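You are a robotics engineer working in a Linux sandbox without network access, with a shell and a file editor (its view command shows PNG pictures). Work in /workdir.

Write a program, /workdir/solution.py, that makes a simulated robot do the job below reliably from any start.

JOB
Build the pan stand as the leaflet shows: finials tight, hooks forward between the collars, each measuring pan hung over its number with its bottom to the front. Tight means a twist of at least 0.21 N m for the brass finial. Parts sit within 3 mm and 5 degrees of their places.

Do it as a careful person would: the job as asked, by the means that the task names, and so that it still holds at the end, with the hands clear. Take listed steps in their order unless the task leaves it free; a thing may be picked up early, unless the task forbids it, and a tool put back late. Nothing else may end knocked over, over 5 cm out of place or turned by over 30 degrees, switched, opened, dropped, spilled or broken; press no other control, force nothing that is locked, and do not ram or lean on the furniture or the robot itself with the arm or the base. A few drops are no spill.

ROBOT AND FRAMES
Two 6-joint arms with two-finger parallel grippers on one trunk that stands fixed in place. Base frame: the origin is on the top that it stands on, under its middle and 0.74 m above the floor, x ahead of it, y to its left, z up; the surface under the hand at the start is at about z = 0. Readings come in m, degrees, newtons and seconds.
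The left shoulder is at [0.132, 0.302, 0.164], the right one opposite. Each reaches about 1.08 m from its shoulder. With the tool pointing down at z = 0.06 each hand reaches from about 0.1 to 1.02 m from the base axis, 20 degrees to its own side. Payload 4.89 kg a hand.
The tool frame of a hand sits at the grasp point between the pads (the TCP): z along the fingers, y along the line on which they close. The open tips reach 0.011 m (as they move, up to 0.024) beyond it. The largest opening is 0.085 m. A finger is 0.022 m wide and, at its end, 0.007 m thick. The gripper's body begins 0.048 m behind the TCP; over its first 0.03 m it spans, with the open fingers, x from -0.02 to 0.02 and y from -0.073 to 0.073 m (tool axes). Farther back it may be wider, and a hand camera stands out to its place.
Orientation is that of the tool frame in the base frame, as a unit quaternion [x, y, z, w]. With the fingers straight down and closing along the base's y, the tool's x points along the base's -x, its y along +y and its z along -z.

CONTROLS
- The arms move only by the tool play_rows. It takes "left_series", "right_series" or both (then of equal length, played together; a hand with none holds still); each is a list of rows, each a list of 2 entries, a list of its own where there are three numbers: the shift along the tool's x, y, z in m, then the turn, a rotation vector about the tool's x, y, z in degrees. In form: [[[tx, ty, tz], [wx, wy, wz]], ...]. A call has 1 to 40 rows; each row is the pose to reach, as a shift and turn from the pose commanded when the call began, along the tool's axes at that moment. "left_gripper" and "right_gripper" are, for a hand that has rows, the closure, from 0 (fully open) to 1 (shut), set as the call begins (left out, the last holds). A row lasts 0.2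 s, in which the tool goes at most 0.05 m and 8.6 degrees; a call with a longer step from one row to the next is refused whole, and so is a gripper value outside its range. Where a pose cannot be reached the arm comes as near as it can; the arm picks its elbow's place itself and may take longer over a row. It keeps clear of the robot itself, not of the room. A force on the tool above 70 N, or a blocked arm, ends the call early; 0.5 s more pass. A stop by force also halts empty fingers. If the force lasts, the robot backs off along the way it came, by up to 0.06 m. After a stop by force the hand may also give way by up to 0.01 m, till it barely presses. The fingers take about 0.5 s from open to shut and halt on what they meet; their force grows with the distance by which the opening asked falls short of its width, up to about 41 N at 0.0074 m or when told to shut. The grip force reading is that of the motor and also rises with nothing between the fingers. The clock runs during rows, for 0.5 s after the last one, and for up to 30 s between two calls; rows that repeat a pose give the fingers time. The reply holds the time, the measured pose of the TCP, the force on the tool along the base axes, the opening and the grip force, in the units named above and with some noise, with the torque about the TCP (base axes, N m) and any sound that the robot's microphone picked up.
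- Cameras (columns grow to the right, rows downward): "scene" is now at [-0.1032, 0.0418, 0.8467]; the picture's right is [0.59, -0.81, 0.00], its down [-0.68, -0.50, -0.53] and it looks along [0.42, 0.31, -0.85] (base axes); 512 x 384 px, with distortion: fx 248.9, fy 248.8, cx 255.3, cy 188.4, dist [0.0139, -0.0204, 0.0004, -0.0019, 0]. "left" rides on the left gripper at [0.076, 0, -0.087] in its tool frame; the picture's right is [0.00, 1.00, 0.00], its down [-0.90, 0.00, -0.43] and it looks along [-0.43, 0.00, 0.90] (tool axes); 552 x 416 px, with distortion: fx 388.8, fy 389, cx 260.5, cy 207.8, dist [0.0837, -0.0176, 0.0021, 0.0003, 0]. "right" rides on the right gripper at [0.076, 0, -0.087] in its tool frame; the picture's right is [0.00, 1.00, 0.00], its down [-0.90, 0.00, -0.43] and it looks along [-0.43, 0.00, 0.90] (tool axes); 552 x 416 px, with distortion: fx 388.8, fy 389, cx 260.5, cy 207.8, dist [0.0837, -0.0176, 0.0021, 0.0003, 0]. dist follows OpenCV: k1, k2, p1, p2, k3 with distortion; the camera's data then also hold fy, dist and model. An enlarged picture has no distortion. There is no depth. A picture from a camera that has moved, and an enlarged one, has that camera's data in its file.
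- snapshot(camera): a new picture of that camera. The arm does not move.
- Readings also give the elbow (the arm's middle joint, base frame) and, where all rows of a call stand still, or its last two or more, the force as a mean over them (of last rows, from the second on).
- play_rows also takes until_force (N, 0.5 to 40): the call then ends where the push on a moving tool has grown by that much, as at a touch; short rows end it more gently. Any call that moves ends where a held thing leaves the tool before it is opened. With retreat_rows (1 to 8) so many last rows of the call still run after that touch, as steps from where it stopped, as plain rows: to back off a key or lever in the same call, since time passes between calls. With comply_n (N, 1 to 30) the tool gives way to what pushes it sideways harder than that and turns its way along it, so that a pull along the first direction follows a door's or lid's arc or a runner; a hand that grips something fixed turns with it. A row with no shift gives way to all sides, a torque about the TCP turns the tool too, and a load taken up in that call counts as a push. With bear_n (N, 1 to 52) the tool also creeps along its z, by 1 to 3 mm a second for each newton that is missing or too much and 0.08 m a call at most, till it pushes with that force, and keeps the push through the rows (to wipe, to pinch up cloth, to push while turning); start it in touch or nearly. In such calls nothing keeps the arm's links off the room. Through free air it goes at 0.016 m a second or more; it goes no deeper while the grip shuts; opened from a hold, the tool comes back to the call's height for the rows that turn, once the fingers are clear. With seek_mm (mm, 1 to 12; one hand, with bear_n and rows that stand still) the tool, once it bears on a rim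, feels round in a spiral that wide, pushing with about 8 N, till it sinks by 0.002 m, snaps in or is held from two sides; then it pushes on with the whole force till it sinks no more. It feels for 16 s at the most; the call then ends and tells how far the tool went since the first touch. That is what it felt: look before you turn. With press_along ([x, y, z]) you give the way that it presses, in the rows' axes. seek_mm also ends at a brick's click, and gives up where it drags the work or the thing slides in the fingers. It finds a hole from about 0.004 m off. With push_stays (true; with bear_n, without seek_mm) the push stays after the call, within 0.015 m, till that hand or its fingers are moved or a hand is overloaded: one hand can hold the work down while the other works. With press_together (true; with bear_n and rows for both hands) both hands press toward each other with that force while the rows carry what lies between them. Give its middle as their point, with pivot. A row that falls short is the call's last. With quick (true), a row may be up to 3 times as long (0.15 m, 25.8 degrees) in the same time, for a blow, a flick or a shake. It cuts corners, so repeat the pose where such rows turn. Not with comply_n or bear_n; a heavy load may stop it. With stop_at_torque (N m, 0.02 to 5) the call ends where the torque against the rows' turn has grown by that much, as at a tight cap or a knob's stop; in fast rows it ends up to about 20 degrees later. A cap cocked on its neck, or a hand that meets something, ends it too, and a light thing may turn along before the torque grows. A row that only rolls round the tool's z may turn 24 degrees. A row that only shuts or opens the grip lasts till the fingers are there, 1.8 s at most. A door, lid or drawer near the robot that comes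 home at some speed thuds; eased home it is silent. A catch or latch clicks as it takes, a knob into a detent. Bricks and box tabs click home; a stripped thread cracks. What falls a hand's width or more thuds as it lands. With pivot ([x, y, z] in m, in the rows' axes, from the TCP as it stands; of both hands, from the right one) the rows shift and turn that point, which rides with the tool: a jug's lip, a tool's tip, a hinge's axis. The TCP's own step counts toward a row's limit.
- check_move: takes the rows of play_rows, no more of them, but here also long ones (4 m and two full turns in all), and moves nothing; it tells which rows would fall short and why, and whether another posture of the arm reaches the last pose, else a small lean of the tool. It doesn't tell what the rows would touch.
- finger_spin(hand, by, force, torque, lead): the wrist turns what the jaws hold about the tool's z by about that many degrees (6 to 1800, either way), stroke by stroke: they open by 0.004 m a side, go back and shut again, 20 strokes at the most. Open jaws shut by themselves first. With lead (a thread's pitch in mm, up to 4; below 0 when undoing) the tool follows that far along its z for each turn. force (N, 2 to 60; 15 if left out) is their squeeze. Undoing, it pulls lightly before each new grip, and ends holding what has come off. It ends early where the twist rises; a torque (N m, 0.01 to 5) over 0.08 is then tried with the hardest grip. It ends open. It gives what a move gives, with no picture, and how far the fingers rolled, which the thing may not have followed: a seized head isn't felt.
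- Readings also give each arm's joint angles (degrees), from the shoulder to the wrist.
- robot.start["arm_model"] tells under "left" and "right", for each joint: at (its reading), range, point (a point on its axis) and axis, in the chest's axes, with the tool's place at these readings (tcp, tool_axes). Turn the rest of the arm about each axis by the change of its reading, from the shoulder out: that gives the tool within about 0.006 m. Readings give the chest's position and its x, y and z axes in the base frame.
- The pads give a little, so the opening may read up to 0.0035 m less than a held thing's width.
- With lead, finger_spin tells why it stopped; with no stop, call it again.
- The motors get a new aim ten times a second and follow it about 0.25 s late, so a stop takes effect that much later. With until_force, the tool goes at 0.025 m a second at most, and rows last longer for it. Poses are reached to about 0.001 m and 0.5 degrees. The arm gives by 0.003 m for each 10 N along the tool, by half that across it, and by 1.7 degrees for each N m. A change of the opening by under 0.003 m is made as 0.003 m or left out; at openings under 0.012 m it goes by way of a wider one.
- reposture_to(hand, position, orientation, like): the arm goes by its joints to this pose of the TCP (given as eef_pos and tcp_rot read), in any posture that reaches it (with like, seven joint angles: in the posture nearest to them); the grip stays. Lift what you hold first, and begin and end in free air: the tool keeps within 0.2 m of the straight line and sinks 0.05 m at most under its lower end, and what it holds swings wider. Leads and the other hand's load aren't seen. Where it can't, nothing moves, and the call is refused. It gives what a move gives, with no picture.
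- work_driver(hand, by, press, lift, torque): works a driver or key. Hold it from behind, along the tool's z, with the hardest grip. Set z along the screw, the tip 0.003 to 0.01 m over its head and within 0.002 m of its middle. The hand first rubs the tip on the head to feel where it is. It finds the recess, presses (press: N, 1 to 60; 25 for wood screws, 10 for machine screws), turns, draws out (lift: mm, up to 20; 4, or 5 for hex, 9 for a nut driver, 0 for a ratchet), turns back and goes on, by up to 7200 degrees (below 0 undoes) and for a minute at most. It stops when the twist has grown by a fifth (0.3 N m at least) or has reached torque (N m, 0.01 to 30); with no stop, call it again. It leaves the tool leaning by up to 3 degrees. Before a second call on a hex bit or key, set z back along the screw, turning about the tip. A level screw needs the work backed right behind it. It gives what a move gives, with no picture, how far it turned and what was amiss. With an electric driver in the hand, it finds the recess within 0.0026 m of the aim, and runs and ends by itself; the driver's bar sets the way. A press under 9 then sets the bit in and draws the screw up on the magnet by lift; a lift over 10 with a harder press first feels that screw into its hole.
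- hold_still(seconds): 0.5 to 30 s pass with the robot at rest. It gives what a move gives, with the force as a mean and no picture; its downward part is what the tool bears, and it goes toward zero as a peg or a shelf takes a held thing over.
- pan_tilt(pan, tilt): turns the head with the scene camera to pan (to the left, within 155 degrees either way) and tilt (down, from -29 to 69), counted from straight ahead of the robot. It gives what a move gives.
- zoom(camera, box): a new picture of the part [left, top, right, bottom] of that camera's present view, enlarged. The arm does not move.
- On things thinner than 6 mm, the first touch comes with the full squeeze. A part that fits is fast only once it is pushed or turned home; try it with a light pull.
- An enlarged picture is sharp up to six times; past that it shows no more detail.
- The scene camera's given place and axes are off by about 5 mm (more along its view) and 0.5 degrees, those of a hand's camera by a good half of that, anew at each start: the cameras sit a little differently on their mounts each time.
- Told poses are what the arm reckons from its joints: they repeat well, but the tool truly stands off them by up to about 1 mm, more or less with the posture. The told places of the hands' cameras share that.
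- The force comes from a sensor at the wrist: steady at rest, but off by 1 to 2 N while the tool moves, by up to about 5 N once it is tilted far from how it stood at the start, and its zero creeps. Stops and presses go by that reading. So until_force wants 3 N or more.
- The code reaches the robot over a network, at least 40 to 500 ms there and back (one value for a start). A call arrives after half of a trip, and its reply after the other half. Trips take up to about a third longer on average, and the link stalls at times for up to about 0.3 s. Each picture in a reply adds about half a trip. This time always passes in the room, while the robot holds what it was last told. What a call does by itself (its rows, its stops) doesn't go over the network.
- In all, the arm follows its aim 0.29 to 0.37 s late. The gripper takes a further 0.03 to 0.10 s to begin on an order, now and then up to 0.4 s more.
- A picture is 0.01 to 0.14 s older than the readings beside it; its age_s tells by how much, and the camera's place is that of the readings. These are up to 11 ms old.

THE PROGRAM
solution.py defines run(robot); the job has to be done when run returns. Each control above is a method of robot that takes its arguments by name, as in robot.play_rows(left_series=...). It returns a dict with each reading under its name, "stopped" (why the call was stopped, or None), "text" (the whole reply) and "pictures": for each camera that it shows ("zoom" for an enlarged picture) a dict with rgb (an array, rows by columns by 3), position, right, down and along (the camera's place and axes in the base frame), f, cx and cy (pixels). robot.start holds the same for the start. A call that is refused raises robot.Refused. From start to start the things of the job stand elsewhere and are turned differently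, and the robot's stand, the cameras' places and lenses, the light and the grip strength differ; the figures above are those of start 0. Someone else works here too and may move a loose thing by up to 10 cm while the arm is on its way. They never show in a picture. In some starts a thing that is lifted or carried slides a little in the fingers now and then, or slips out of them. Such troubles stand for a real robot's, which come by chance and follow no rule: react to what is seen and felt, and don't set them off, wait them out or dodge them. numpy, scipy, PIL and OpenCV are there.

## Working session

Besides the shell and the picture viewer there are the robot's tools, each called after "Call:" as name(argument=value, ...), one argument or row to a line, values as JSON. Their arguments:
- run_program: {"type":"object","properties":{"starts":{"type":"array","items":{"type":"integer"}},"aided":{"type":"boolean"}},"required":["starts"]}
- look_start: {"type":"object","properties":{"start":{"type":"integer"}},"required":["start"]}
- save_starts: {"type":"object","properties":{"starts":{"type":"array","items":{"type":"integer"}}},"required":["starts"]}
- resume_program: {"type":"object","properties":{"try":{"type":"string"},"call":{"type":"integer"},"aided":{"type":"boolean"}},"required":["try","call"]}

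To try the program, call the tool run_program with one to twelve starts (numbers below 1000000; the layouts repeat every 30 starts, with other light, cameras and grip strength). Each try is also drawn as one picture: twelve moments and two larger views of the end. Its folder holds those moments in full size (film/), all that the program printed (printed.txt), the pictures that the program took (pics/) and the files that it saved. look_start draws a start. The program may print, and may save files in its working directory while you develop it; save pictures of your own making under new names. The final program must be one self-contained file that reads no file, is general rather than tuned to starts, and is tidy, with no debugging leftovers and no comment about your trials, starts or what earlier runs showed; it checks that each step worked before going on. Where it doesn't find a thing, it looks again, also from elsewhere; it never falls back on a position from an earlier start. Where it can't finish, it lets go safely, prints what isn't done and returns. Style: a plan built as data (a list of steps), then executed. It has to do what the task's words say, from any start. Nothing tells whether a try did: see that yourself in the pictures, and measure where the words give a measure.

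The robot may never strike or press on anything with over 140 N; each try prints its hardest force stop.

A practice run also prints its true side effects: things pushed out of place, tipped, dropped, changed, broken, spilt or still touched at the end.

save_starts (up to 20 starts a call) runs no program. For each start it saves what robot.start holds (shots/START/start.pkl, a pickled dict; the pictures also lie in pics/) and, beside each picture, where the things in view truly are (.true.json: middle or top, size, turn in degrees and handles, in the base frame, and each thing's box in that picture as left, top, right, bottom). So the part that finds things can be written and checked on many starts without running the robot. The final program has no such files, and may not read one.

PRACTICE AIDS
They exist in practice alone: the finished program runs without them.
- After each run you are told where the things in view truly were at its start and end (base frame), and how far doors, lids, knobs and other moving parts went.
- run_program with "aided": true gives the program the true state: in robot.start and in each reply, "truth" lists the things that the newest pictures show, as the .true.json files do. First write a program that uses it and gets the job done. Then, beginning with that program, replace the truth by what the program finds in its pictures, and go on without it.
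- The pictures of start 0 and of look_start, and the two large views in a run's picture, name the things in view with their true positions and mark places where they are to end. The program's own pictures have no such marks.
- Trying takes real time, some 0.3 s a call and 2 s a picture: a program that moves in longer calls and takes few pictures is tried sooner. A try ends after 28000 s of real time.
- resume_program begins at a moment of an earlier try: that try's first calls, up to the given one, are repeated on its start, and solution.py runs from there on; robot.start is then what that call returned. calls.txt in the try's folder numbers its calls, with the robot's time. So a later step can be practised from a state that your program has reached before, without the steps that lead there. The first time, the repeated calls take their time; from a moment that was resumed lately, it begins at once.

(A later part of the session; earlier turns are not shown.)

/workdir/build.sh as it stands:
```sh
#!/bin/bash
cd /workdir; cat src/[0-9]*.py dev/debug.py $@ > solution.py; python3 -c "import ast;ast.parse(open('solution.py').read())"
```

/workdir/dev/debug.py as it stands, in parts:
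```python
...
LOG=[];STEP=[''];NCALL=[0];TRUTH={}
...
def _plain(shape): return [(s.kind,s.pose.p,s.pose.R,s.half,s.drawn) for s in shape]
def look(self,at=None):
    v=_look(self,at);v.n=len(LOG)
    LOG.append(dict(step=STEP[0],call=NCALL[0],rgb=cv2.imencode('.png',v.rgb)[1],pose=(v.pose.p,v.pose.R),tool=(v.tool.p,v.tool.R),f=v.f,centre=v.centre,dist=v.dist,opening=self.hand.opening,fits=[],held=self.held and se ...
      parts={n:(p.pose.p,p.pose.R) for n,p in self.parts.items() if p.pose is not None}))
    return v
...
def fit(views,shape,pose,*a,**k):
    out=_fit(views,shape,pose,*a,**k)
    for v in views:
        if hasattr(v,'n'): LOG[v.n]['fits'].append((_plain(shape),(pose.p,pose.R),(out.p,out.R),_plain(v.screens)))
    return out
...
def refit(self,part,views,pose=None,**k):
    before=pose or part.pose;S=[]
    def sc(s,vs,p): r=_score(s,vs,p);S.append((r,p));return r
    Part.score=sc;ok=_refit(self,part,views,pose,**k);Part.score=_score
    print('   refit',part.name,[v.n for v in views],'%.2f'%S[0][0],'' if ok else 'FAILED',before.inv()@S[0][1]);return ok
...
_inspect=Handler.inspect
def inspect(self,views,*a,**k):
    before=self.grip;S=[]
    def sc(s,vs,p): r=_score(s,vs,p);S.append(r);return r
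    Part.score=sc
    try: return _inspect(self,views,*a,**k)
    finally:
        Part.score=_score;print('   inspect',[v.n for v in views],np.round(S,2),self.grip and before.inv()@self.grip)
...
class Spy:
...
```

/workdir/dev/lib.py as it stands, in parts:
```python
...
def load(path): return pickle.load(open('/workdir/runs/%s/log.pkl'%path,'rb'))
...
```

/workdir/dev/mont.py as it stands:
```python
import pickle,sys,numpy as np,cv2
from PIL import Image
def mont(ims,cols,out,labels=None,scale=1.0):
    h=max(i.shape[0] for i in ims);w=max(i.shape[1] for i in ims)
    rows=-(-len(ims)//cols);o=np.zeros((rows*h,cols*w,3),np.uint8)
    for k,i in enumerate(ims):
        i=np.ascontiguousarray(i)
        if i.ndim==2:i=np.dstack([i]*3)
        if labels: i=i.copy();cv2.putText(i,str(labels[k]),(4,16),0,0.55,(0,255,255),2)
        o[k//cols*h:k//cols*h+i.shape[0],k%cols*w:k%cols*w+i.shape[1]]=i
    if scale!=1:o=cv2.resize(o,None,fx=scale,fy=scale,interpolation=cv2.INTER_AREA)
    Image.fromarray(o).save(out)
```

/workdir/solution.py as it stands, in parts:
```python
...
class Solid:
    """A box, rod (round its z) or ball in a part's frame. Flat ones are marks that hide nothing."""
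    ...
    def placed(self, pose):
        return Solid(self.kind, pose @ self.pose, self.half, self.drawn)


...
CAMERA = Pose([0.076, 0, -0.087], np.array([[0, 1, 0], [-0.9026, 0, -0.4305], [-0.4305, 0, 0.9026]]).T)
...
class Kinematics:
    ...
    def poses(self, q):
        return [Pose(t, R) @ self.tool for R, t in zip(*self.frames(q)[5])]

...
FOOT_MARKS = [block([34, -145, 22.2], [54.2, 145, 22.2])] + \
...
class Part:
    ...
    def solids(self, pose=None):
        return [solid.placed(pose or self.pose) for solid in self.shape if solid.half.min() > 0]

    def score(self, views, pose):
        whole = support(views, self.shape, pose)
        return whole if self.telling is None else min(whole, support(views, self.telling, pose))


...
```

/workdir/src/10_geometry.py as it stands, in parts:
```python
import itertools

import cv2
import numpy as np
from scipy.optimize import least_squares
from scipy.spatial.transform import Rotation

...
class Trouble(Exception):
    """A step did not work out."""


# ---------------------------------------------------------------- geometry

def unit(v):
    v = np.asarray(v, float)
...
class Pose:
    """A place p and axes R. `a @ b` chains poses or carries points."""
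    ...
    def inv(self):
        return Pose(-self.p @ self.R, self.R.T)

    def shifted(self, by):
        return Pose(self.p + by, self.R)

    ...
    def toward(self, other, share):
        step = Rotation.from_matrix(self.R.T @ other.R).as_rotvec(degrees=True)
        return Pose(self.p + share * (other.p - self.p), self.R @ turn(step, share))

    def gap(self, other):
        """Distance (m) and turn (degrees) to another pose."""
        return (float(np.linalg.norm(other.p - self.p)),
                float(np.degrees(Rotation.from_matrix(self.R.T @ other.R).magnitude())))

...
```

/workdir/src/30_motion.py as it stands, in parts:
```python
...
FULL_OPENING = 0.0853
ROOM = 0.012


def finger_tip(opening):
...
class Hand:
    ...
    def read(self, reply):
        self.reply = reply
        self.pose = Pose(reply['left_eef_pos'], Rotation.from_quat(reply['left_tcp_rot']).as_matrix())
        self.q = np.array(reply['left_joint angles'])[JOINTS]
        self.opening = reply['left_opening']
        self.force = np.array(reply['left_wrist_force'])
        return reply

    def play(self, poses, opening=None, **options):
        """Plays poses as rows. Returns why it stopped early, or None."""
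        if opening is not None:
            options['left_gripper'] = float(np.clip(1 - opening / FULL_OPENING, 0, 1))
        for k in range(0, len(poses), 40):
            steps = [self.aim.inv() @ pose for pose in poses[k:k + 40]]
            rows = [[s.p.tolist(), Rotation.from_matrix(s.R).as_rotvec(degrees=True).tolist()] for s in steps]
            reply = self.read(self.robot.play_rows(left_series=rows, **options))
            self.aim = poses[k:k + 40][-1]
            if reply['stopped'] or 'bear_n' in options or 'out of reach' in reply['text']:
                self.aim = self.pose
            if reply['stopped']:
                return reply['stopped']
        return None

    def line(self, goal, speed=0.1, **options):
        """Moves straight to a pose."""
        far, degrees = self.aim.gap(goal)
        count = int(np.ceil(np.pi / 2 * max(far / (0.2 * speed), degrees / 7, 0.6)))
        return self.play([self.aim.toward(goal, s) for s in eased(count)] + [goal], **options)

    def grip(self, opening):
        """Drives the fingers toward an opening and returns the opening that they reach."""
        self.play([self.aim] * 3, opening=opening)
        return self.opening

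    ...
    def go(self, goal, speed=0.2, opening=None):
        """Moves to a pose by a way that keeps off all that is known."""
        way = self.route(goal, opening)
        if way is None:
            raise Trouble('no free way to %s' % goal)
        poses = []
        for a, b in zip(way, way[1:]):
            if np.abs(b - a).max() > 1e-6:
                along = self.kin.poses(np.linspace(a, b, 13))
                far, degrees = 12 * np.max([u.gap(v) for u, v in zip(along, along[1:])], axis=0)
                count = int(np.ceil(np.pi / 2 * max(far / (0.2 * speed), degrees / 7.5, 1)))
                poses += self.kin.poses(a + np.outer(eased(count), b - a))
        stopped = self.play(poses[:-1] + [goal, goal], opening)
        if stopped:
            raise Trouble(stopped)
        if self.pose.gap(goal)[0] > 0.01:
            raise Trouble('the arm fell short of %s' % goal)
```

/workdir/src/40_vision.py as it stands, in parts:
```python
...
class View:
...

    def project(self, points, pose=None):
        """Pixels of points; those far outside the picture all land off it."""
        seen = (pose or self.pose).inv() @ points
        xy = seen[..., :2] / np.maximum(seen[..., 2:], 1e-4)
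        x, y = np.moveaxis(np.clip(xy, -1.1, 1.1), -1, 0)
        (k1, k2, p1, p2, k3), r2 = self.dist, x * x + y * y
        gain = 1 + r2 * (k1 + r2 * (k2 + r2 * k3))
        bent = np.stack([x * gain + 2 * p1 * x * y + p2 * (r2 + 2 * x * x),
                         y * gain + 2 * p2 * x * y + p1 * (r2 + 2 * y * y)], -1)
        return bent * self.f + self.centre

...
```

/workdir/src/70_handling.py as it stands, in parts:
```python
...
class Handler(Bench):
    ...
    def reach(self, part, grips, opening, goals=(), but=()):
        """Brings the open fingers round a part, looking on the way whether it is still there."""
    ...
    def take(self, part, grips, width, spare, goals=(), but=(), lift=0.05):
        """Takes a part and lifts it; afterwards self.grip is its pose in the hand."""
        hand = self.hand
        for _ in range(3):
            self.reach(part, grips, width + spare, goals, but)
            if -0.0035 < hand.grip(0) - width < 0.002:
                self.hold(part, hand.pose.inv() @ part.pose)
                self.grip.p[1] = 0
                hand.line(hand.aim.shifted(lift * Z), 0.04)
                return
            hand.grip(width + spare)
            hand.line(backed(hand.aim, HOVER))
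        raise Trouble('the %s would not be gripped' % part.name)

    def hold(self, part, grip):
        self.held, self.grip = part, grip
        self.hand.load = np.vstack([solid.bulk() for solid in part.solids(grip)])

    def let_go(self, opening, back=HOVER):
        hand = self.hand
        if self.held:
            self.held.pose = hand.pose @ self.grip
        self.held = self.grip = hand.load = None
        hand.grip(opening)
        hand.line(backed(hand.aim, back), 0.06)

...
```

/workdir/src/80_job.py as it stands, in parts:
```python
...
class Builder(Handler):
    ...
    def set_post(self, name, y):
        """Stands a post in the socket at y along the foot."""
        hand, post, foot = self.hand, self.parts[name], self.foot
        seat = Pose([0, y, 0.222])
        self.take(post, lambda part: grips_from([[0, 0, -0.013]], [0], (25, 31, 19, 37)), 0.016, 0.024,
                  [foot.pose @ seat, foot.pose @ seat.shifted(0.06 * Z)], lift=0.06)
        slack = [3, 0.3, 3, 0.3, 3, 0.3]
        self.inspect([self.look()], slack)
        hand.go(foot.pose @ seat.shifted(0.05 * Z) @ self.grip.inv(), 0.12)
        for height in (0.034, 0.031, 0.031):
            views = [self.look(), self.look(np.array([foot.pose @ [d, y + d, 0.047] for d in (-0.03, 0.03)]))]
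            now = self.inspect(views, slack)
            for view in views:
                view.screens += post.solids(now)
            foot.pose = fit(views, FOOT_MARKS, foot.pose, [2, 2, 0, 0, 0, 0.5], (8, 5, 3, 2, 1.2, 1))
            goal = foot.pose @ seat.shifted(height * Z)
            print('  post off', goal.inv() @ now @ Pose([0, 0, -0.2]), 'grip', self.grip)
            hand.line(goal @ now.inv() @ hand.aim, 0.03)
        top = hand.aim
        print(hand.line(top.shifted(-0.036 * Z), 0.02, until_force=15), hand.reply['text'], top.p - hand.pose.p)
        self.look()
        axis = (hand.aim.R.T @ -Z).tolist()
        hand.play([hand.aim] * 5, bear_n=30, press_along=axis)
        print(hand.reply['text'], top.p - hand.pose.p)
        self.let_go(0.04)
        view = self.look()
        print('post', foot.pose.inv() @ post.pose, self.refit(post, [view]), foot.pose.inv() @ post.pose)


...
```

```bash
cd /workdir; cat dev/debug.py dev/lib.py dev/show.py; cat dev/layouts.py | head -60
```

```text
# ---- dev only
import pickle,time,traceback
np.set_printoptions(precision=4,suppress=True,linewidth=200)
LOG=[];STEP=[''];NCALL=[0];TRUTH={}
_fit,_score,_look=fit,Part.score,Bench.look
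def _plain(shape): return [(s.kind,s.pose.p,s.pose.R,s.half,s.drawn) for s in shape]
def look(self,at=None):
    v=_look(self,at);v.n=len(LOG)
    LOG.append(dict(step=STEP[0],call=NCALL[0],rgb=cv2.imencode('.png',v.rgb)[1],pose=(v.pose.p,v.pose.R),tool=(v.tool.p,v.tool.R),f=v.f,centre=v.centre,dist=v.dist,opening=self.hand.opening,fits=[],held=self.held and self.held.name,grip=self.grip and (self.grip.p.copy(),self.grip.R),
      parts={n:(p.pose.p,p.pose.R) for n,p in self.parts.items() if p.pose is not None}))
    return v
Bench.look=look
def fit(views,shape,pose,*a,**k):
    out=_fit(views,shape,pose,*a,**k)
    for v in views:
        if hasattr(v,'n'): LOG[v.n]['fits'].append((_plain(shape),(pose.p,pose.R),(out.p,out.R),_plain(v.screens)))
    return out
_refit,_spot=Bench.refit,Bench.spot
def refit(self,part,views,pose=None,**k):
    before=pose or part.pose;S=[]
    def sc(s,vs,p): r=_score(s,vs,p);S.append((r,p));return r
    Part.score=sc;ok=_refit(self,part,views,pose,**k);Part.score=_score
    print('   refit',part.name,[v.n for v in views],'%.2f'%S[0][0],'' if ok else 'FAILED',before.inv()@S[0][1]);return ok
def spot(self,part,views,*a,**k):
    S=[]
    def sc(s,vs,p): r=_score(s,vs,p);S.append(r);return r
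    Part.score=sc;ok=_spot(self,part,views,*a,**k);Part.score=_score
    print('   spot',part.name,[v.n for v in views],np.round(sorted(S)[::-1][:3],2),part.pose if ok else 'FAILED');return ok
Bench.refit,Bench.spot=refit,spot
_inspect=Handler.inspect
def inspect(self,views,*a,**k):
    before=self.grip;S=[]
    def sc(s,vs,p): r=_score(s,vs,p);S.append(r);return r
    Part.score=sc
    try: return _inspect(self,views,*a,**k)
    finally:
        Part.score=_score;print('   inspect',[v.n for v in views],np.round(S,2),self.grip and before.inv()@self.grip)
Handler.inspect=inspect
class Spy:
    def __init__(s,r): s.r=r;s.start=r.start;s.Refused=r.Refused;s.clock=0
    def __getattr__(s,n):
        def call(**k):
            NCALL[0]+=1;r=getattr(s.r,n)(**k);s.clock=r.get('clock',s.clock)
            t=r['text'].split('clock')[0].strip() if n not in('snapshot','zoom') else ''
            if r.get('stopped') or n in('finger_spin',) or 'seek_mm' in k or any(w in r['text'] for w in('leant','out of reach','sound','heard','click','thud')): print('   #%d %s'%(NCALL[0],n),r.get('stopped'),'|',brief(r['text']))
            return r
        return call
def brief(t):
    return ' '.join(l for l in t.split('\n') if not l.startswith(('left_','right_','chest','head','clock')))[:400]
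_run=run
def run(robot):
    t0=time.time();spy=Spy(robot)
    import sys,io
    out=sys.stdout;sys.stdout=buf=io.StringIO()
    try: _run(spy)
    except Exception: print(traceback.format_exc())
    sys.stdout=out;open('notes.txt','w').write(buf.getvalue());print(STEP[0],'|',buf.getvalue().strip().split('\n')[-1][:200])
    print('END clock %.0f real %.0f calls %d pics %d'%(spy.clock,time.time()-t0,NCALL[0],len(LOG)))
    pickle.dump(LOG,open('log.pkl','wb'))
def execute(b,plan):
    for name,step,*args in plan:
        STEP[0]=name;print('== %s #%d t=%.0f'%(name,NCALL[0],b.robot.clock))
        step(*args)
        if 'site' in name: print('   foot',b.foot.pose,'site',b.site,'wall',b.wall,'mount',CAMERA.inv()@b.mount)
import sys,pickle,glob,time,os
sys.path.insert(0,'/workdir/dev')
from mont import mont
for f in sorted(glob.glob('/workdir/src/[0-9]*.py')): exec(compile(open(f).read(),f,'exec'))
np.set_printoptions(precision=3,suppress=True,linewidth=200)
def pic(r): return list(r['pictures'].values())[0]
def overlay(view,items,scale=1,crop=None):
    im=cv2.resize(view.rgb,None,fx=scale,fy=scale,interpolation=cv2.INTER_CUBIC).copy()
    allp=[]
    for shape,pose in items:
        pts,px,n=view.edges(shape,pose)
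        if not len(px): continue
        w=matches(view,shape,pose,1.0)[3]
        allp.append(px)
        for p,ww in zip(px,w):
            q=np.round((p+0.5)*scale-0.5).astype(int)
            cv2.rectangle(im,tuple(q-(scale>1)*0),tuple(q+1),(0,255,255) if ww>0.15 else (255,0,255),-1)
    if crop and allp:
        c=(np.vstack(allp).min(0)+np.vstack(allp).max(0))/2*scale
        w,h=crop; x=int(np.clip(c[0]-w/2,0,max(im.shape[1]-w,0)));y=int(np.clip(c[1]-h/2,0,max(im.shape[0]-h,0)))
        im=im[y:y+h,x:x+w]
    return im
def dimfit(groups,par,free,blurs=(5,3,2,1.5,1,1,1),prior=3.0):
    """groups: list of (views, maker(par)->(shape,pose)); par: dict; free: names. Fits by re-matching edges."""
    par=dict(par);p0=dict(par)
    for blur in blurs:
        rows=[];res=[];W=[]
        for views,maker in groups:
            shape,pose=maker(par)
            for v in views:
                eye=pose.inv()@v.pose.p
                def allpts(shape,pose,like=None):
                    eye=pose.inv()@v.pose.p
                    r=[s.edges(eye,step) for s in shape if s.drawn]
                    return r
                pts,tgt,nrm,w=matches(v,shape,pose,blur);pts=pts[:,:3]
                if not len(pts): continue
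                # attach each point to its solid, in normalised solid coordinates
                step=4*min(np.linalg.norm(s.pose.p-eye) for s in shape)/v.f[0]
                own=np.zeros(len(pts),int);bd=np.full(len(pts),9.)
                for k,s in enumerate(shape):
                    if not s.drawn: continue
                    e=s.edges(eye,step)[:,:3]
                    if not len(e): continue
                    d=np.linalg.norm(pts[:,None]-e[None],axis=2).min(1);own[d<bd]=k;bd=np.minimum(bd,d)
                loc=np.array([(shape[k].pose.inv()@p)/np.maximum(shape[k].half,1e-9) for k,p in zip(own,pts)])
                def miss(pp):
                    sh,po=maker(pp);P=np.zeros_like(pts)
                    for k in set(own): P[own==k]=sh[k].pose@(loc[own==k]*sh[k].half)
                    return ((v.project(po@P)-tgt)*nrm).sum(1)
                m=miss(par);J=np.stack([(miss({**par,n:par[n]+0.01})-m)/0.01 for n in free],1)
                rows.append(J);res.append(m);W.append(w)
        J=np.vstack(rows);m=np.concatenate(res);w=np.concatenate(W);st=np.zeros(len(free))
        cur=np.array([par[n]-p0[n] for n in free])
        for _ in range(5):
            t=w/(1+((m+J@st)/(0.5*blur))**2)/(0.5*blur)**2*0.25
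            Hm=(J.T*t)@J+np.eye(len(free))/prior**2
            st=-np.linalg.solve(Hm,(J.T*t)@m+cur/prior**2)
        for n,s in zip(free,st): par[n]+=s
    sd=np.sqrt(np.diag(np.linalg.inv(Hm)))
    return par,dict(zip(free,sd))
def show(par,sd): print('  '.join('%s=%.2f(%.2f)'%(n,par[n],sd[n]) for n in sd))
def load(path): return pickle.load(open('/workdir/runs/%s/log.pkl'%path,'rb'))
def truths(L,name):
    best=[]
    for r in L:
        t=[x for x in r.get('truth',[]) if x['name']==name]
        if len(t)>len(best): best=t
    return best
def toolof(r):
    h=r['hand'];return Pose(h['left_eef_pos'],Rotation.from_quat(h['left_tcp_rot']).as_matrix()),h['left_opening']
def mkview(r,mount=CAMERA):
    T,o=toolof(r);v=View(pic(r),T@mount,finger_screens(T,o));v.tool=T;return v
def unplain(L): return [Solid(k,Pose(p,R),h,d) for k,p,R,h,d in L]
def logview(e):
    rgb=cv2.imdecode(e['rgb'],1);R=e['pose'][1]
    v=View(dict(rgb=rgb,position=e['pose'][0],right=R[:,0],down=R[:,1],along=R[:,2],f=e['f'][0],fy=e['f'][1],cx=e['centre'][0],cy=e['centre'][1],dist=e['dist']))
    v.pose=Pose(*e['pose']);v.tool=Pose(*e['tool']);v.screens=finger_screens(v.tool,e['opening']);return v
def rundir(s):
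    return s if '_' in str(s) else sorted(os.path.basename(d) for d in glob.glob('/workdir/runs/*_start%s'%s))[-1]
from lib import *
# usage: show.py start n n n...  (r suffix: raw; f: film frame)
L=load(rundir(sys.argv[1]));ims=[];lab=[]
for a in sys.argv[2:]:
    n=int(a.rstrip('r'));e=L[n];v=logview(e);im=v.rgb
    if not a.endswith('r'):
        for sh,p0,p1,scr in e['fits'][-2:]:
            v.screens=unplain(scr);v.rgb=im;im=overlay(v,[(unplain(sh),Pose(*p1))])
    ims.append(im);lab.append('%s %s'%(a,e['step']))
mont(ims,min(3,len(ims)),'/workdir/pics/a.png',lab)
from lib import *
import json
def layout(s):
    T={}
    for c in('scene','left','right'):
        d=json.load(open('/workdir/shots/%d/pics/000_%s.true.json'%(s,c)))['things'];seen={}
        for t in d: seen.setdefault(t['name'],[]).append(t)
        for k,v in seen.items():
            if len(v)>len(T.get(k,[])):T[k]=v
    return T
def tp(t): return flat([*t['centre'][:2],0],wrap(t['yaw']-90,180))
if __name__=='__main__':
  ims=[]
  for s in range(30):
    T=layout(s);im=np.full((150,276,3),255,np.uint8)
    P=lambda p:(int((p[1]+0.12)*230),int((p[0]+0.02)*230))
    for n,col in(('hook board',(0,150,0)),('pan board',(0,150,0)),('rail board',(0,200,100)),('limestone foot',(90,90,90)),('collared brass rail',(255,120,0)),('square brass post',(255,0,0))):
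        for t in T.get(n,[]):
            a,b=t['size'][1]/2,t['size'][0]/2
            cv2.polylines(im,[np.array([P(tp(t)@[x,y,0]) for x,y in((a,b),(-a,b),(-a,-b),(a,-b))])],True,col,1)
    cv2.circle(im,P([0.06,0.42]),int(0.214*230),(0,0,255),1)
    cv2.putText(im,str(s),(4,20),0,0.6,(0,0,0),2);cv2.rectangle(im,(0,0),(275,149),(0,0,0));ims.append(im)
  mont(ims,6,'/workdir/pics/a.png')
```

```bash
cd /workdir; ls runs; ls runs/013_start0 runs/012_start0; cat runs/013_start0/notes.txt | tail -40; ls start0/pics; cat start0/pics/000_scene.true.json 2>/dev/null | head -30; nproc
```

```text
002_start1
004_start0
005_start0
006_start0
007_start7
008_start7
009_start7
010_start11
010_start16
011_start0
011_start12
011_start13
011_start14
011_start17
011_start18
011_start20
011_start26
011_start28
011_start3
011_start5
011_start7
012_start0
013_start0
014_start0
runs/012_start0:
calls.txt
film
film.png
log.pkl
pics
printed.txt
solution.py

runs/013_start0:
calls.txt
film
film.png
log.pkl
pics
printed.txt
solution.py
000_left.json
000_left.png
000_right.json
000_right.png
000_scene.json
000_scene.png
2cat: runs/013_start0/notes.txt: No such file or directory
```

View /workdir/start0/pics/000_scene.png

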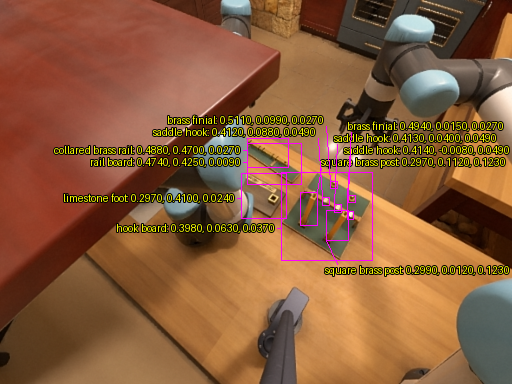

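```bash
cd /workdir; cat runs/013_start0/printed.txt | tail -60 | cut -c1-260; cd dev; python3 -c "
from lib import *
L=load('013_start0')
for n,e in enumerate(L): print(n,e['step'],e['call'],e['held'],Pose(*e['tool']),round(e['f'][0]))
"; tail -30 ../runs/013_start0/calls.txt | cut -c1-200
```

```text
right_joint angles: [-11.1, -16.4, 0.0, 106.3, 89.9, 90.0, -11.0]
right_elbow: [-0.057, -0.39, 0.572]
left joints allow a turn about the tool's z of: [180.0, -160.0]
chest position: [0.0, 0.0, 0.164]
chest axes: [[1.0, 0.0, 0.0003], [0.0, 1.0, 0.0002], [-0.0003, -0.0002, 1.0]]
head pan, tilt: [-110.1, 68.7] [-0.0015 -0.0008  0.008 ]
   refit post 1 [26] 0.29 FAILED [ 2.  -1.3  0.4] mm [0.09 1.43 0.33] deg
post [   1.2 -159.4  245.3] mm [0.05 0.12 0.04] deg False [   1.2 -159.4  245.3] mm [0.05 0.12 0.04] deg
== foot #72 t=164
== post 2 #72 t=164
Traceback (most recent call last):
  File "solution.py", line 1100, in run
    try: _run(spy)
         ~~~~^^^^^
  File "solution.py", line 1045, in run
    execute(builder, plan)
    ~~~~~~~^^^^^^^^^^^^^^^
  File "solution.py", line 1107, in execute
    step(*args)
    ~~~~^^^^^^^
  File "solution.py", line 1009, in set_post
    self.take(post, lambda part: grips_from([[0, 0, -0.013]], [0], (25, 31, 19, 37)), 0.016, 0.024,
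    ~~~~~~~~~^^^^^^^^^^^^^^^^^^^^^^^^^^^^^^^^^^^^^^^^^^^^^^^^^^^^^^^^^^^^^^^^^^^^^^^^^^^^^^^^^^^^^^
  File "solution.py", line 909, in take
    self.reach(part, grips, width + spare, goals, but)
    ~~~~~~~~~~^^^^^^^^^^^^^^^^^^^^^^^^^^^^^^^^^^^^^^^^
  File "solution.py", line 886, in reach
    hand.go(backed(part.pose @ grip, HOVER), opening=opening)
    ~~~~~~~^^^^^^^^^^^^^^^^^^^^^^^^^^^^^^^^^^^^^^^^^^^^^^^^^^
  File "solution.py", line 429, in go
    raise Trouble('the arm fell short of %s' % goal)
<run_path>.Trouble: the arm fell short of [324.7  10.5 256.2] mm [-179.04  -25.24 -179.87] deg
Traceback (most recent call last):
  File "solution.py", line 1100, in run
    try: _run(spy)
         ~~~~^^^^^
  File "solution.py", line 1045, in run
    execute(builder, plan)
    ~~~~~~~^^^^^^^^^^^^^^^
  File "solution.py", line 1107, in execute
    step(*args)
    ~~~~^^^^^^^
  File "solution.py", line 1009, in set_post
    self.take(post, lambda part: grips_from([[0, 0, -0.013]], [0], (25, 31, 19, 37)), 0.016, 0.024,
    ~~~~~~~~~^^^^^^^^^^^^^^^^^^^^^^^^^^^^^^^^^^^^^^^^^^^^^^^^^^^^^^^^^^^^^^^^^^^^^^^^^^^^^^^^^^^^^^
  File "solution.py", line 909, in take
    self.reach(part, grips, width + spare, goals, but)
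    ~~~~~~~~~~^^^^^^^^^^^^^^^^^^^^^^^^^^^^^^^^^^^^^^^^
  File "solution.py", line 886, in reach
    hand.go(backed(part.pose @ grip, HOVER), opening=opening)
    ~~~~~~~^^^^^^^^^^^^^^^^^^^^^^^^^^^^^^^^^^^^^^^^^^^^^^^^^^
  File "solution.py", line 429, in go
    raise Trouble('the arm fell short of %s' % goal)
<run_path>.Trouble: the arm fell short of [324.7  10.5 256.2] mm [-179.04  -25.24 -179.87] deg

END clock 169 real 100 calls 73 pics 27
0 finding the parts 5 None [435.1 400.  309. ] mm [-179.85  -25.41  179.85] deg 389
1 finding the parts 7 None [435.6 139.9 308.7] mm [179.9  -25.65 179.9 ] deg 389
2 finding the parts 9 None [534.9 500.3 308.7] mm [-179.9   -25.54 -179.9 ] deg 389
3 finding the parts 11 None [435.1 800.4 308.6] mm [-179.81  -25.29 -179.81] deg 389
4 calibrating the camera 13 None [374.5 310.5 250. ] mm [ 170.24   -0.11 -179.99] deg 389
5 calibrating the camera 15 None [374.6 310.5 249.7] mm [-69.89   0.03 179.84] deg 389
6 calibrating the camera 17 None [374.1 310.4 150.2] mm [ -40.24    0.25 -179.97] deg 389
7 calibrating the camera 19 None [374.  310.2 149.8] mm [-149.87    0.22 -179.94] deg 389
8 calibrating the camera 21 None [374.2 310.8 149.6] mm [ 100.3     0.16 -179.99] deg 389
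9 calibrating the camera 23 None [374.2 310.8 250.1] mm [ 50.21  -0.1  179.95] deg 389
10 foot 25 None [319.6 571.6 106.2] mm [-176.73  -30.05 -179.81] deg 389
11 foot 27 None [304.3 570.4  80.3] mm [-176.73  -30.05 -179.81] deg 389
12 foot 35 None [358.3 409.3 268.2] mm [180.   -25.54 180.  ] deg 389
13 foot 37 None [339.7 244.7 104.7] mm [172.54 -30.56 179.9 ] deg 389
14 foot 39 None [325.6 247.9  78.7] mm [172.06 -30.59 179.91] deg 389
15 foot 47 None [384.6 407.7 267.4] mm [-179.78  -25.65 -179.93] deg 389
16 post 1 49 None [323.3 110.4 256.4] mm [-178.82  -24.96  179.97] deg 389
17 post 1 51 None [310.4 112.3 227.8] mm [ 179.63  -24.71 -179.92] deg 389
18 post 1 56 post 1 [298.2 111.6 258.1] mm [-179.16  -25.07  179.93] deg 389
19 post 1 58 post 1 [361.7 248.1 258.9] mm [-178.67  -24.37  179.83] deg 389
20 post 1 59 post 1 [361.7 248.1 258.9] mm [-178.67  -24.37  179.83] deg 1559
21 post 1 61 post 1 [362.4 247.5 243. ] mm [-178.24  -24.01  179.98] deg 389
22 post 1 62 post 1 [362.4 247.5 243. ] mm [-178.24  -24.01  179.98] deg 1559
23 post 1 64 post 1 [362.  247.4 240.5] mm [-178.66  -23.31  179.72] deg 389
24 post 1 65 post 1 [362.  247.4 240.5] mm [-178.66  -23.31  179.72] deg 1559
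25 post 1 68 post 1 [362.5 247.5 233.7] mm [-178.49  -22.84  179.46] deg 389
26 post 1 72 None [384.1 247.8 279.4] mm [-178.49  -22.84  179.46] deg 389
44 118.2 s play_rows
45 121.0 s play_rows
46 124.2 s play_rows
47 124.5 s snapshot
48 128.9 s play_rows
49 129.2 s snapshot
50 131.2 s play_rows
51 131.5 s snapshot
52 133.3 s play_rows
53 135.9 s play_rows
54 138.1 s play_rows
55 141.7 s play_rows
56 142.0 s snapshot
57 145.6 s play_rows
58 145.9 s snapshot
59 146.4 s zoom
60 148.8 s play_rows
61 149.2 s snapshot
62 149.6 s zoom
63 151.3 s play_rows
64 151.6 s snapshot
65 152.1 s zoom
66 153.7 s play_rows
67 156.1 s play_rows
68 156.4 s snapshot
69 158.6 s play_rows
70 161.7 s play_rows
71 164.5 s play_rows
72 164.8 s snapshot
73 168.9 s play_rows
```

```bash
cd /workdir/dev; python3 show.py 013_start0 17r 18r 19r 20r 23r 24r
```

```text
(no output)
```

View /workdir/pics/a.png

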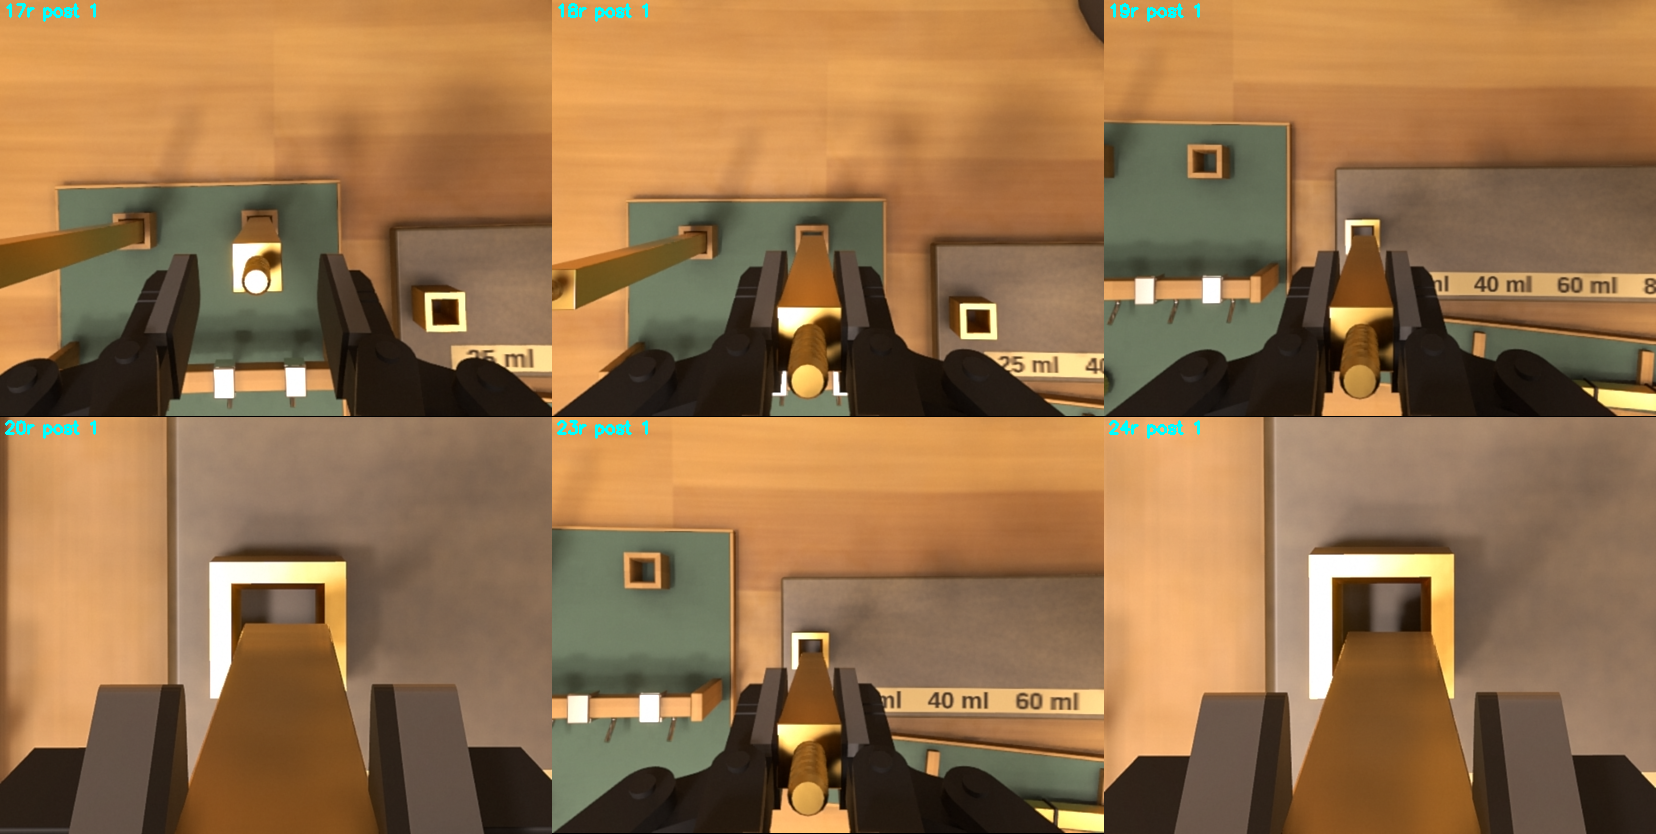

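```bash
cd /workdir; grep -v "^right_\|^chest\|^head" runs/013_start0/printed.txt | sed -n 1,200p | cut -c1-420 | tail -75 | head -42
```

```text
left_eef_pos: [0.3625, 0.2475, 0.2337]
left_tcp_rot: [-0.012, 0.98, 0.002, -0.198]
left_wrist_force: [-2.0, -0.9, 1.6]
left_torque: [0.14, -0.16, -0.08]
left_opening: 0.0161
left_grip_force: 40.5
left_joint angles: [5.5, -8.5, 0.0, 111.6, 80.4, 87.9, 6.5]
left_elbow: [-0.0031, 0.4192, 0.5841]
left joints allow a turn about the tool's z of: [180.0, -160.0]
stopped in row 8 (left hand): the force on the tool changed by as much as was asked; the commanded pose now lies on the row's line, as far along as the tool got [-0.0011 -0.0003  0.0077]
clock: 158.6
left_eef_pos: [0.3629, 0.248, 0.2334]
left_tcp_rot: [-0.012, 0.98, 0.002, -0.197]
left_wrist_force: [-3.9, 0.2, 27.9]
left_mean force: [-3.73, -0.2, 22.75]
left_torque: [0.1, 0.08, -0.04]
left_opening: 0.0161
left_grip_force: 40.9
left_joint angles: [5.3, -8.5, 0.0, 111.7, 80.5, 87.9, 6.3]
left_elbow: [-0.0031, 0.4192, 0.5841]
left joints allow a turn about the tool's z of: [180.0, -160.0]
   refit post 1 [26] 0.29 FAILED [ 2.  -1.3  0.4] mm [0.09 1.43 0.33] deg
post [   1.2 -159.4  245.3] mm [0.05 0.12 0.04] deg False [   1.2 -159.4  245.3] mm [0.05 0.12 0.04] deg
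== foot #72 t=164
== post 2 #72 t=164
Traceback (most recent call last):
  File "solution.py", line 1100, in run
    try: _run(spy)
         ~~~~^^^^^
  File "solution.py", line 1045, in run
    execute(builder, plan)
    ~~~~~~~^^^^^^^^^^^^^^^
  File "solution.py", line 1107, in execute
    step(*args)
    ~~~~^^^^^^^
  File "solution.py", line 1009, in set_post
    self.take(post, lambda part: grips_from([[0, 0, -0.013]], [0], (25, 31, 19, 37)), 0.016, 0.024,
    ~~~~~~~~~^^^^^^^^^^^^^^^^^^^^^^^^^^^^^^^^^^^^^^^^^^^^^^^^^^^^^^^^^^^^^^^^^^^^^^^^^^^^^^^^^^^^^^
  File "solution.py", line 909, in take
    self.reach(part, grips, width + spare, goals, but)
```

```bash
cd /workdir; python3 - <<'E'
import re
def sub(f,a,b):
    s=open(f).read(); assert a in s,(f,a); open(f,'w').write(s.replace(a,b,1))
sub('src/10_geometry.py',"import itertools\n","import copy\nimport itertools\n")
sub('src/10_geometry.py',"from scipy.optimize import least_squares\n","")
sub('src/10_geometry.py','''    """A step did not work out."""
''','''    """A step did not work out."""


class Slipped(Trouble):
    """What the hand held has left it."""
''')
sub('src/30_motion.py','''        for k in range(0, len(poses), 40):
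            steps = [self.aim.inv() @ pose for pose in poses[k:k + 40]]
            rows = [[s.p.tolist(), Rotation.from_matrix(s.R).as_rotvec(degrees=True).tolist()] for s in steps]
            reply = self.read(self.robot.play_rows(left_series=rows, **options))
            self.aim = poses[k:k + 40][-1]
            if reply['stopped'] or 'bear_n' in options or 'out of reach' in reply['text']:
                self.aim = self.pose
            if reply['stopped']:
                return reply['stopped']
        return None
''','''        for k in range(0, len(poses), 40):
            way = [self.aim] + poses[k:k + 40]
            steps = [self.aim.inv() @ pose for pose in way[1:]]
            rows = [[s.p.tolist(), Rotation.from_matrix(s.R).as_rotvec(degrees=True).tolist()] for s in steps]
            reply = self.read(self.robot.play_rows(left_series=rows, **options))
            self.aim = way[-1]
            if 'bear_n' in options:
                self.aim = self.pose @ Pose(-GIVE * (self.force @ self.pose.R))
            elif 'out of reach' in reply['text']:
                self.aim = self.pose
            elif reply['stopped']:
                passed = [a.toward(b, s) for a, b in zip(way, way[1:]) for s in np.linspace(0, 1, 9)]
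                self.aim = min(passed, key=lambda pose: np.dot(pose.gap(self.pose), [1, 0.001]))
                if self.aim.gap(self.pose)[0] > 0.003:
                    self.aim = self.pose
            if self.load is not None and self.opening < 0.002:
                raise Slipped('the fingers are empty')
            if reply['stopped']:
                return reply['stopped']
        return None
''')
sub('src/30_motion.py',"ROOM = 0.012\n","ROOM = 0.012\nGIVE = np.array([0.00015, 0.00015, 0.0003])\n")
sub('src/30_motion.py','''        if self.pose.gap(goal)[0] > 0.01:
            raise Trouble('the arm fell short of %s' % goal)
''','''        for _ in range(3):
            far, degrees = self.pose.gap(goal)
            if far < 0.0012 and degrees < 0.55:
                return
            self.aim = self.pose
            self.line(goal, 0.05)
        if self.pose.gap(goal)[0] > 0.004:
            raise Trouble('the arm fell short of %s' % goal)
''')
sub('src/40_vision.py','''    def project(self''','''    def shared(self, other):
        """This view with only those edges that another one has at the same pixels."""
        strength = np.sqrt(sum((slope ** 2).sum(2) for slope in other.slopes))
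        gate = np.clip(cv2.dilate(strength, np.ones((3, 3))) / (3 * other.grain) - 0.7, 0, 1)
        view = copy.copy(self)
        view.slopes = [slope * gate[..., None] for slope in self.slopes]
        return view

    def project(self''')
s=open('src/70_handling.py').read()
i=s.index('    def inspect(')
s=s[:i]+'''    def inspect(self, stops, slack, detail=None, blurs=(12, 8, 5, 3, 2, 1.2, 1, 1)):
        """Measures how the held part sits in the fingers (slack in the tool's axes) and returns the pictures.

        They are taken with the part at two poses, so that its edges can be told from the background's."""
        hand, part, seen = self.hand, self.held, []
        for stop in stops:
            hand.go(stop @ self.grip.inv(), 0.12)
            seen.append([self.look()] + ([] if detail is None else [self.look(hand.pose @ self.grip @ detail)]))
        views = [second.shared(first) for first, second in zip(*seen)]
        shape = [solid.placed(self.grip) for solid in part.shape]
        pose = fit(views, shape, fit(views[:1], shape, hand.pose, slack, blurs[:-3]), slack, blurs[2:]) @ self.grip
        if part.score(views, pose) < part.enough:
            raise Trouble('the %s is not in the fingers as it should be' % part.name)
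        self.hold(part, hand.pose.inv() @ pose)
        views = seen[0] + seen[1]
        for view in views:
            view.screens += part.solids(view.tool @ self.grip)
        return views
'''
s=s.replace('''            self.reach(part, grips, width + spare, goals, but)
''','''            grip = self.reach(part, grips, width + spare, goals, but)
''').replace('''                self.hold(part, hand.pose.inv() @ part.pose)
                self.grip.p[1] = 0
''','''                self.hold(part, grip.inv())
''')
open('src/70_handling.py','w').write(s)
s=open('src/80_job.py').read()
i=s.index("        slack = [3, 0.3");j=s.index("def run(")
s=s[:i]+'''        end = np.array([[d, d, -0.2] for d in (-0.045, 0.045)])
        over = foot.pose @ seat.shifted(0.034 * Z)
        views = self.inspect([over @ Pose([0.012, -0.2 * y, 0.006]), over], [3, 0.5, 3, 0.5, 3, 0.5], end)
        foot.pose = fit(views, FOOT_MARKS, foot.pose, [2, 2, 0, 0, 0, 0.5], (8, 5, 3, 2, 1.2, 1))
        home = foot.pose @ seat @ self.grip.inv()
        hand.line(home.shifted(0.03 * Z), 0.03)
        self.look(hand.pose @ self.grip @ end)
        hand.line(home.shifted(-0.006 * Z), 0.02, until_force=12)
        print('  in', foot.pose.inv() @ hand.pose @ self.grip, hand.force)
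        self.look()
        hand.line(hand.aim.shifted(-0.007 * Z), 0.02)
        print('  pressed', foot.pose.inv() @ hand.pose @ self.grip, hand.force)
        hand.line(hand.aim.shifted(0.007 * Z), 0.02)
        print('  eased', foot.pose.inv() @ hand.pose @ self.grip, hand.force)
        self.let_go(0.04)
        view = self.look()
        print('post', foot.pose.inv() @ post.pose, self.refit(post, [view]), foot.pose.inv() @ post.pose)


'''+s[j:]
open('src/80_job.py','w').write(s)

s=open('dev/debug.py').read()
i=s.index('def execute(b,plan)')
s=s[:i]+'''def _state(b):
    P=lambda p:None if p is None else (p.p,p.R)
    d={k:P(v) for k,v in vars(b).items() if isinstance(v,Pose)}
    other={k:v for k,v in vars(b).items() if isinstance(v,(int,float,str,bool,np.floating))}
    return dict(poses=d,other=other,parts={n:P(p.pose) for n,p in b.parts.items()},fixtures=_plain(b.fixtures),aim=P(b.hand.aim),held=b.held and b.held.name,
      start={k:v for k,v in START[0].items() if k in('arm_model','chest position')},lens={k:(np.zeros((416,552,3),np.uint8) if k=='rgb' else v) for k,v in START[0]['pictures']['left'].items()},
      reply={k:v for k,v in b.hand.reply.items() if k.startswith('left')},call=NCALL[0])
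START=[None];RESUME=None;UNTIL=None;STATES={}
def execute(b,plan):
    first=0
    if RESUME:
        first=RESUME['index'];NCALL[0]=RESUME['call']
        for k,v in RESUME['poses'].items(): setattr(b,k,Pose(*v))
        for k,v in RESUME['other'].items(): setattr(b,k,v)
        for k,v in RESUME['parts'].items(): b.parts[k].pose=v and Pose(*v)
        b.fixtures=[Solid(k,Pose(p,R),h,d) for k,p,R,h,d in RESUME['fixtures']];b.hand.aim=Pose(*RESUME['aim'])
        if RESUME['held']: b.hold(b.parts[RESUME['held']],b.grip)
    def wrapped(index,name,step):
        def f(*args):
            if index not in STATES: STATES[index]=dict(_state(b),index=index,name=name);pickle.dump(STATES,open('states.pkl','wb'))
            if UNTIL is not None and index>=UNTIL: raise SystemExit
            STEP[0]=name;print('== %d %s #%d t=%.0f'%(index,name,NCALL[0],b.robot.clock))
            step(*args)
            if 'site' in name: print('   foot',b.foot.pose,'site',b.site,'wall',b.wall,'mount',CAMERA.inv()@b.mount)
        return f
    plan=[(name,wrapped(k,name,step),*args) for k,(name,step,*args) in enumerate(plan)][first:]
    try:
        if _execute: _execute(b,plan)
        else:
            for name,step,*args in plan: step(*args)
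        STATES[first+len(plan)]=dict(_state(b),index=first+len(plan),name='end');pickle.dump(STATES,open('states.pkl','wb'))
    except SystemExit: pass
'''
s=s.replace("_run=run\n","_run=run;_execute=globals().get('execute')\n").replace("    t0=time.time();spy=Spy(robot)\n","""    t0=time.time();spy=Spy(robot)
    if RESUME: spy.start={**RESUME['start'],**RESUME['reply'],'pictures':{'left':RESUME['lens']}}
    START[0]=spy.start
""")
s=s.replace("and before.inv()@self.grip)","and before.inv()@self.grip)").replace("def inspect(self,views,*a,**k):","def inspect(self,*a,**k):").replace("_inspect(self,views,*a,**k)","_inspect(self,*a,**k)").replace("print('   inspect',[v.n for v in views],","print('   inspect',len(LOG)-1,")
open('dev/debug.py','w').write(s)
open('dev/mk.py','w').write('''import sys,glob,pickle,base64,zlib,ast,os
# usage: mk.py [from=RUN:INDEX] [until=N] [extra.py] [final]
o=dict(a.split('=') for a in sys.argv[1:] if '=' in a)
s=''.join(open(f).read() for f in sorted(glob.glob('/workdir/src/[0-9]*.py')))
if 'final' not in sys.argv:
    s+=''.join(open(a).read() for a in sys.argv[1:] if a.endswith('.py'))
    s+=open('/workdir/dev/debug.py').read()
if 'from' in o:
    run,k=o['from'].split(':');run=sorted(glob.glob('/workdir/runs/%s*'%run))[-1]
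    st=pickle.load(open(run+'/states.pkl','rb'))[int(k)]
    s+='import base64,zlib\\nRESUME=pickle.loads(zlib.decompress(base64.b64decode(%r)))\\n'%base64.b64encode(zlib.compress(pickle.dumps(st)))
    print('resume',os.path.basename(run),'call',st['call'],st['name'])
if 'until' in o: s+='UNTIL=%s\\n'%o['until']
ast.parse(s);open('/workdir/solution.py','w').write(s)
''')
E
python3 dev/mk.py; rm build.sh
```

```text
(no output)
```

Call:
run_program(
  starts=[0],
)

```text
start 0: the program ran to its end; ended at 216 s after 96 calls; force stops 0; side effects: none; picture: runs/015_start0/film.png
truly, at the start (base frame, m): limestone foot middle [0.297, 0.41, 0.024], turned 93.0 degrees; square brass post middle [0.299, 0.012, 0.123], turned 91.0 degrees; square brass post middle [0.297, 0.112, 0.123], turned 91.0 degrees; collared brass rail middle [0.488, 0.47, 0.027], turned -92.0 degrees; saddle hook middle [0.414, -0.008, 0.049], turned 91.0 degrees; saddle hook middle [0.413, 0.04, 0.049], turned 91.0 degrees; saddle hook middle [0.412, 0.088, 0.049], turned 91.0 degrees; saddle hook middle [0.411, 0.136, 0.049], turned 91.0 degrees; large measuring pan middle [0.456, 0.7, 0.029], turned -90.0 degrees; brass finial middle [0.494, 0.015, 0.027], turned 91.0 degrees; brass finial middle [0.511, 0.099, 0.027], turned 2.0 degrees; rail board middle [0.474, 0.425, 0.009], turned 86.0 degrees; hook board middle [0.398, 0.063, 0.037], turned 91.0 degrees; pan board middle [0.375, 0.75, 0.006], turned 90.0 degrees
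truly, at the end (base frame, m): limestone foot middle [0.354, 0.404, 0.024], turned 91.0 degrees; square brass post middle [0.351, 0.564, 0.132], turned 91.0 degrees; collared brass rail middle [0.488, 0.47, 0.027], turned -92.0 degrees; saddle hook middle [0.414, -0.008, 0.049], turned 91.0 degrees; tiny measuring pan middle [0.298, 0.7, 0.024], turned -90.0 degrees; small measuring pan middle [0.456, 0.8, 0.026], turned -90.0 degrees; medium measuring pan middle [0.298, 0.8, 0.028], turned -90.0 degrees; large measuring pan middle [0.456, 0.7, 0.029], turned -90.0 degrees; rail board middle [0.474, 0.425, 0.009], turned 86.0 degrees; pan board middle [0.375, 0.75, 0.006], turned 90.0 degrees; pan stand leaflet middle [0.046, 0.791, 0.133], turned 89.0 degrees
post 2 | post [  0.6 160.  218.9] mm [-0.26  0.3   0.32] deg True [ -3.8 161.9 218.9] mm [-0.    0.68  0.29] deg
END clock 215 real 140 calls 96 pics 34
```

```bash
cd /workdir; sed -n '/choosing a site/,$p' runs/015_start0/notes.txt | cut -c1-260; cd dev; python3 show.py 0 19 21 22 23 24 33
```

```text
== 4 choosing a site #23 t=71
   foot [297.1 410.1   0. ] mm [3.32 0.   0.  ] deg site [357.1 404.1   0. ] mm [1.32 0.   0.  ] deg wall -0.2259999999999998 mount [ 1.1 -1.7  1.2] mm [ 0.17 -0.08 -0.22] deg
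== 5 foot #23 t=71
   refit foot [10] 0.83  [-0.5 -0.2  0. ] mm [0.01 0.   0.  ] deg
   refit foot [11] 0.81  [0.3 0.3 0. ] mm [0.05 0.   0.  ] deg
   refit foot [10, 11] 0.80  [-0.4 -0.1  0. ] mm [-0.12  0.    0.  ] deg
   refit foot [12] 0.78  [ 1.3 -1.8 -0. ] mm [0.39 0.   0.  ] deg
   refit foot [13] 0.79  [0.5 1.2 0. ] mm [-0.21  0.    0.  ] deg
   refit foot [14] 0.73  [-0.6  0.1  0. ] mm [0.22 0.   0.  ] deg
   refit foot [13, 14] 0.76  [ 0.5 -0.1 -0. ] mm [-0.16  0.   -0.  ] deg
   refit foot [15] 0.81  [-0.7 -0.9  0. ] mm [0.15 0.   0.  ] deg
== 6 post 1 #47 t=125
   refit post 1 [16] 0.83  [-0.1  2.1 -0.8] mm [-0.83 -0.09  0.24] deg
   refit post 1 [17] 0.67  [ 0.2 -0.  -1.4] mm [ 0.69 -0.26 -0.18] deg
   refit post 1 [16, 17] 0.73  [ 0.1 -0.  -1.1] mm [-0.1   0.03 -0.02] deg
   inspect 21 [0.7] [ 0.4 -0.2 -2.6] mm [-0.16  0.91  0.4 ] deg
   #64 play_rows stopped in row 16 (left hand): the force on the tool changed by as much as was asked; the commanded pose now lies on the row's line, as far along as the tool got | left joints allow a turn about the tool's z of: [180.0, -160.0] stopped in row 
  in [   0.4 -160.   220.9] mm [0.23 0.18 0.06] deg [-2.3 -0.6  1.8]
  pressed [   1.  -159.9  220.7] mm [0.22 0.41 0.06] deg [-3.9 -0.4 19.9]
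  eased [   0.5 -159.7  220.9] mm [0.23 0.18 0.06] deg [-2.3 -0.9  1.2]
   refit post 1 [24] 0.81  [-4.   1.6 -0.2] mm [0.32 0.19 0.71] deg
post [   0.5 -159.7  220.9] mm [0.23 0.18 0.06] deg True [  -3.5 -158.1  220.7] mm [0.54 0.37 0.77] deg
== 7 foot #70 t=164
== 8 post 2 #70 t=164
   refit post 2 [25] 0.93  [-0.4  2.1 -1.1] mm [-0.48 -0.34  0.02] deg
   refit post 2 [26] 0.69  [ 0.1 -0.1 -1.4] mm [0.25 0.04 0.14] deg
   refit post 2 [25, 26] 0.76  [ 0.1  0.  -1. ] mm [ 0.15  0.02 -0.01] deg
   inspect 30 [0.77] [-0.2  0.  -1.7] mm [-0.16  0.7   0.14] deg
  in [  0.5 159.8 219. ] mm [-0.21  0.19  0.09] deg [-2.7 -2.   9.5]
  pressed [  1.  160.9 218.8] mm [-0.19  0.44 -0.02] deg [-3.7 -2.9 26.6]
  eased [  0.6 160.  218.9] mm [-0.26  0.3   0.32] deg [-2.9 -1.4  9.9]
   refit post 2 [33] 0.81  [-4.5  1.9  0. ] mm [ 0.25  0.39 -0.03] deg
post [  0.6 160.  218.9] mm [-0.26  0.3   0.32] deg True [ -3.8 161.9 218.9] mm [-0.    0.68  0.29] deg
```

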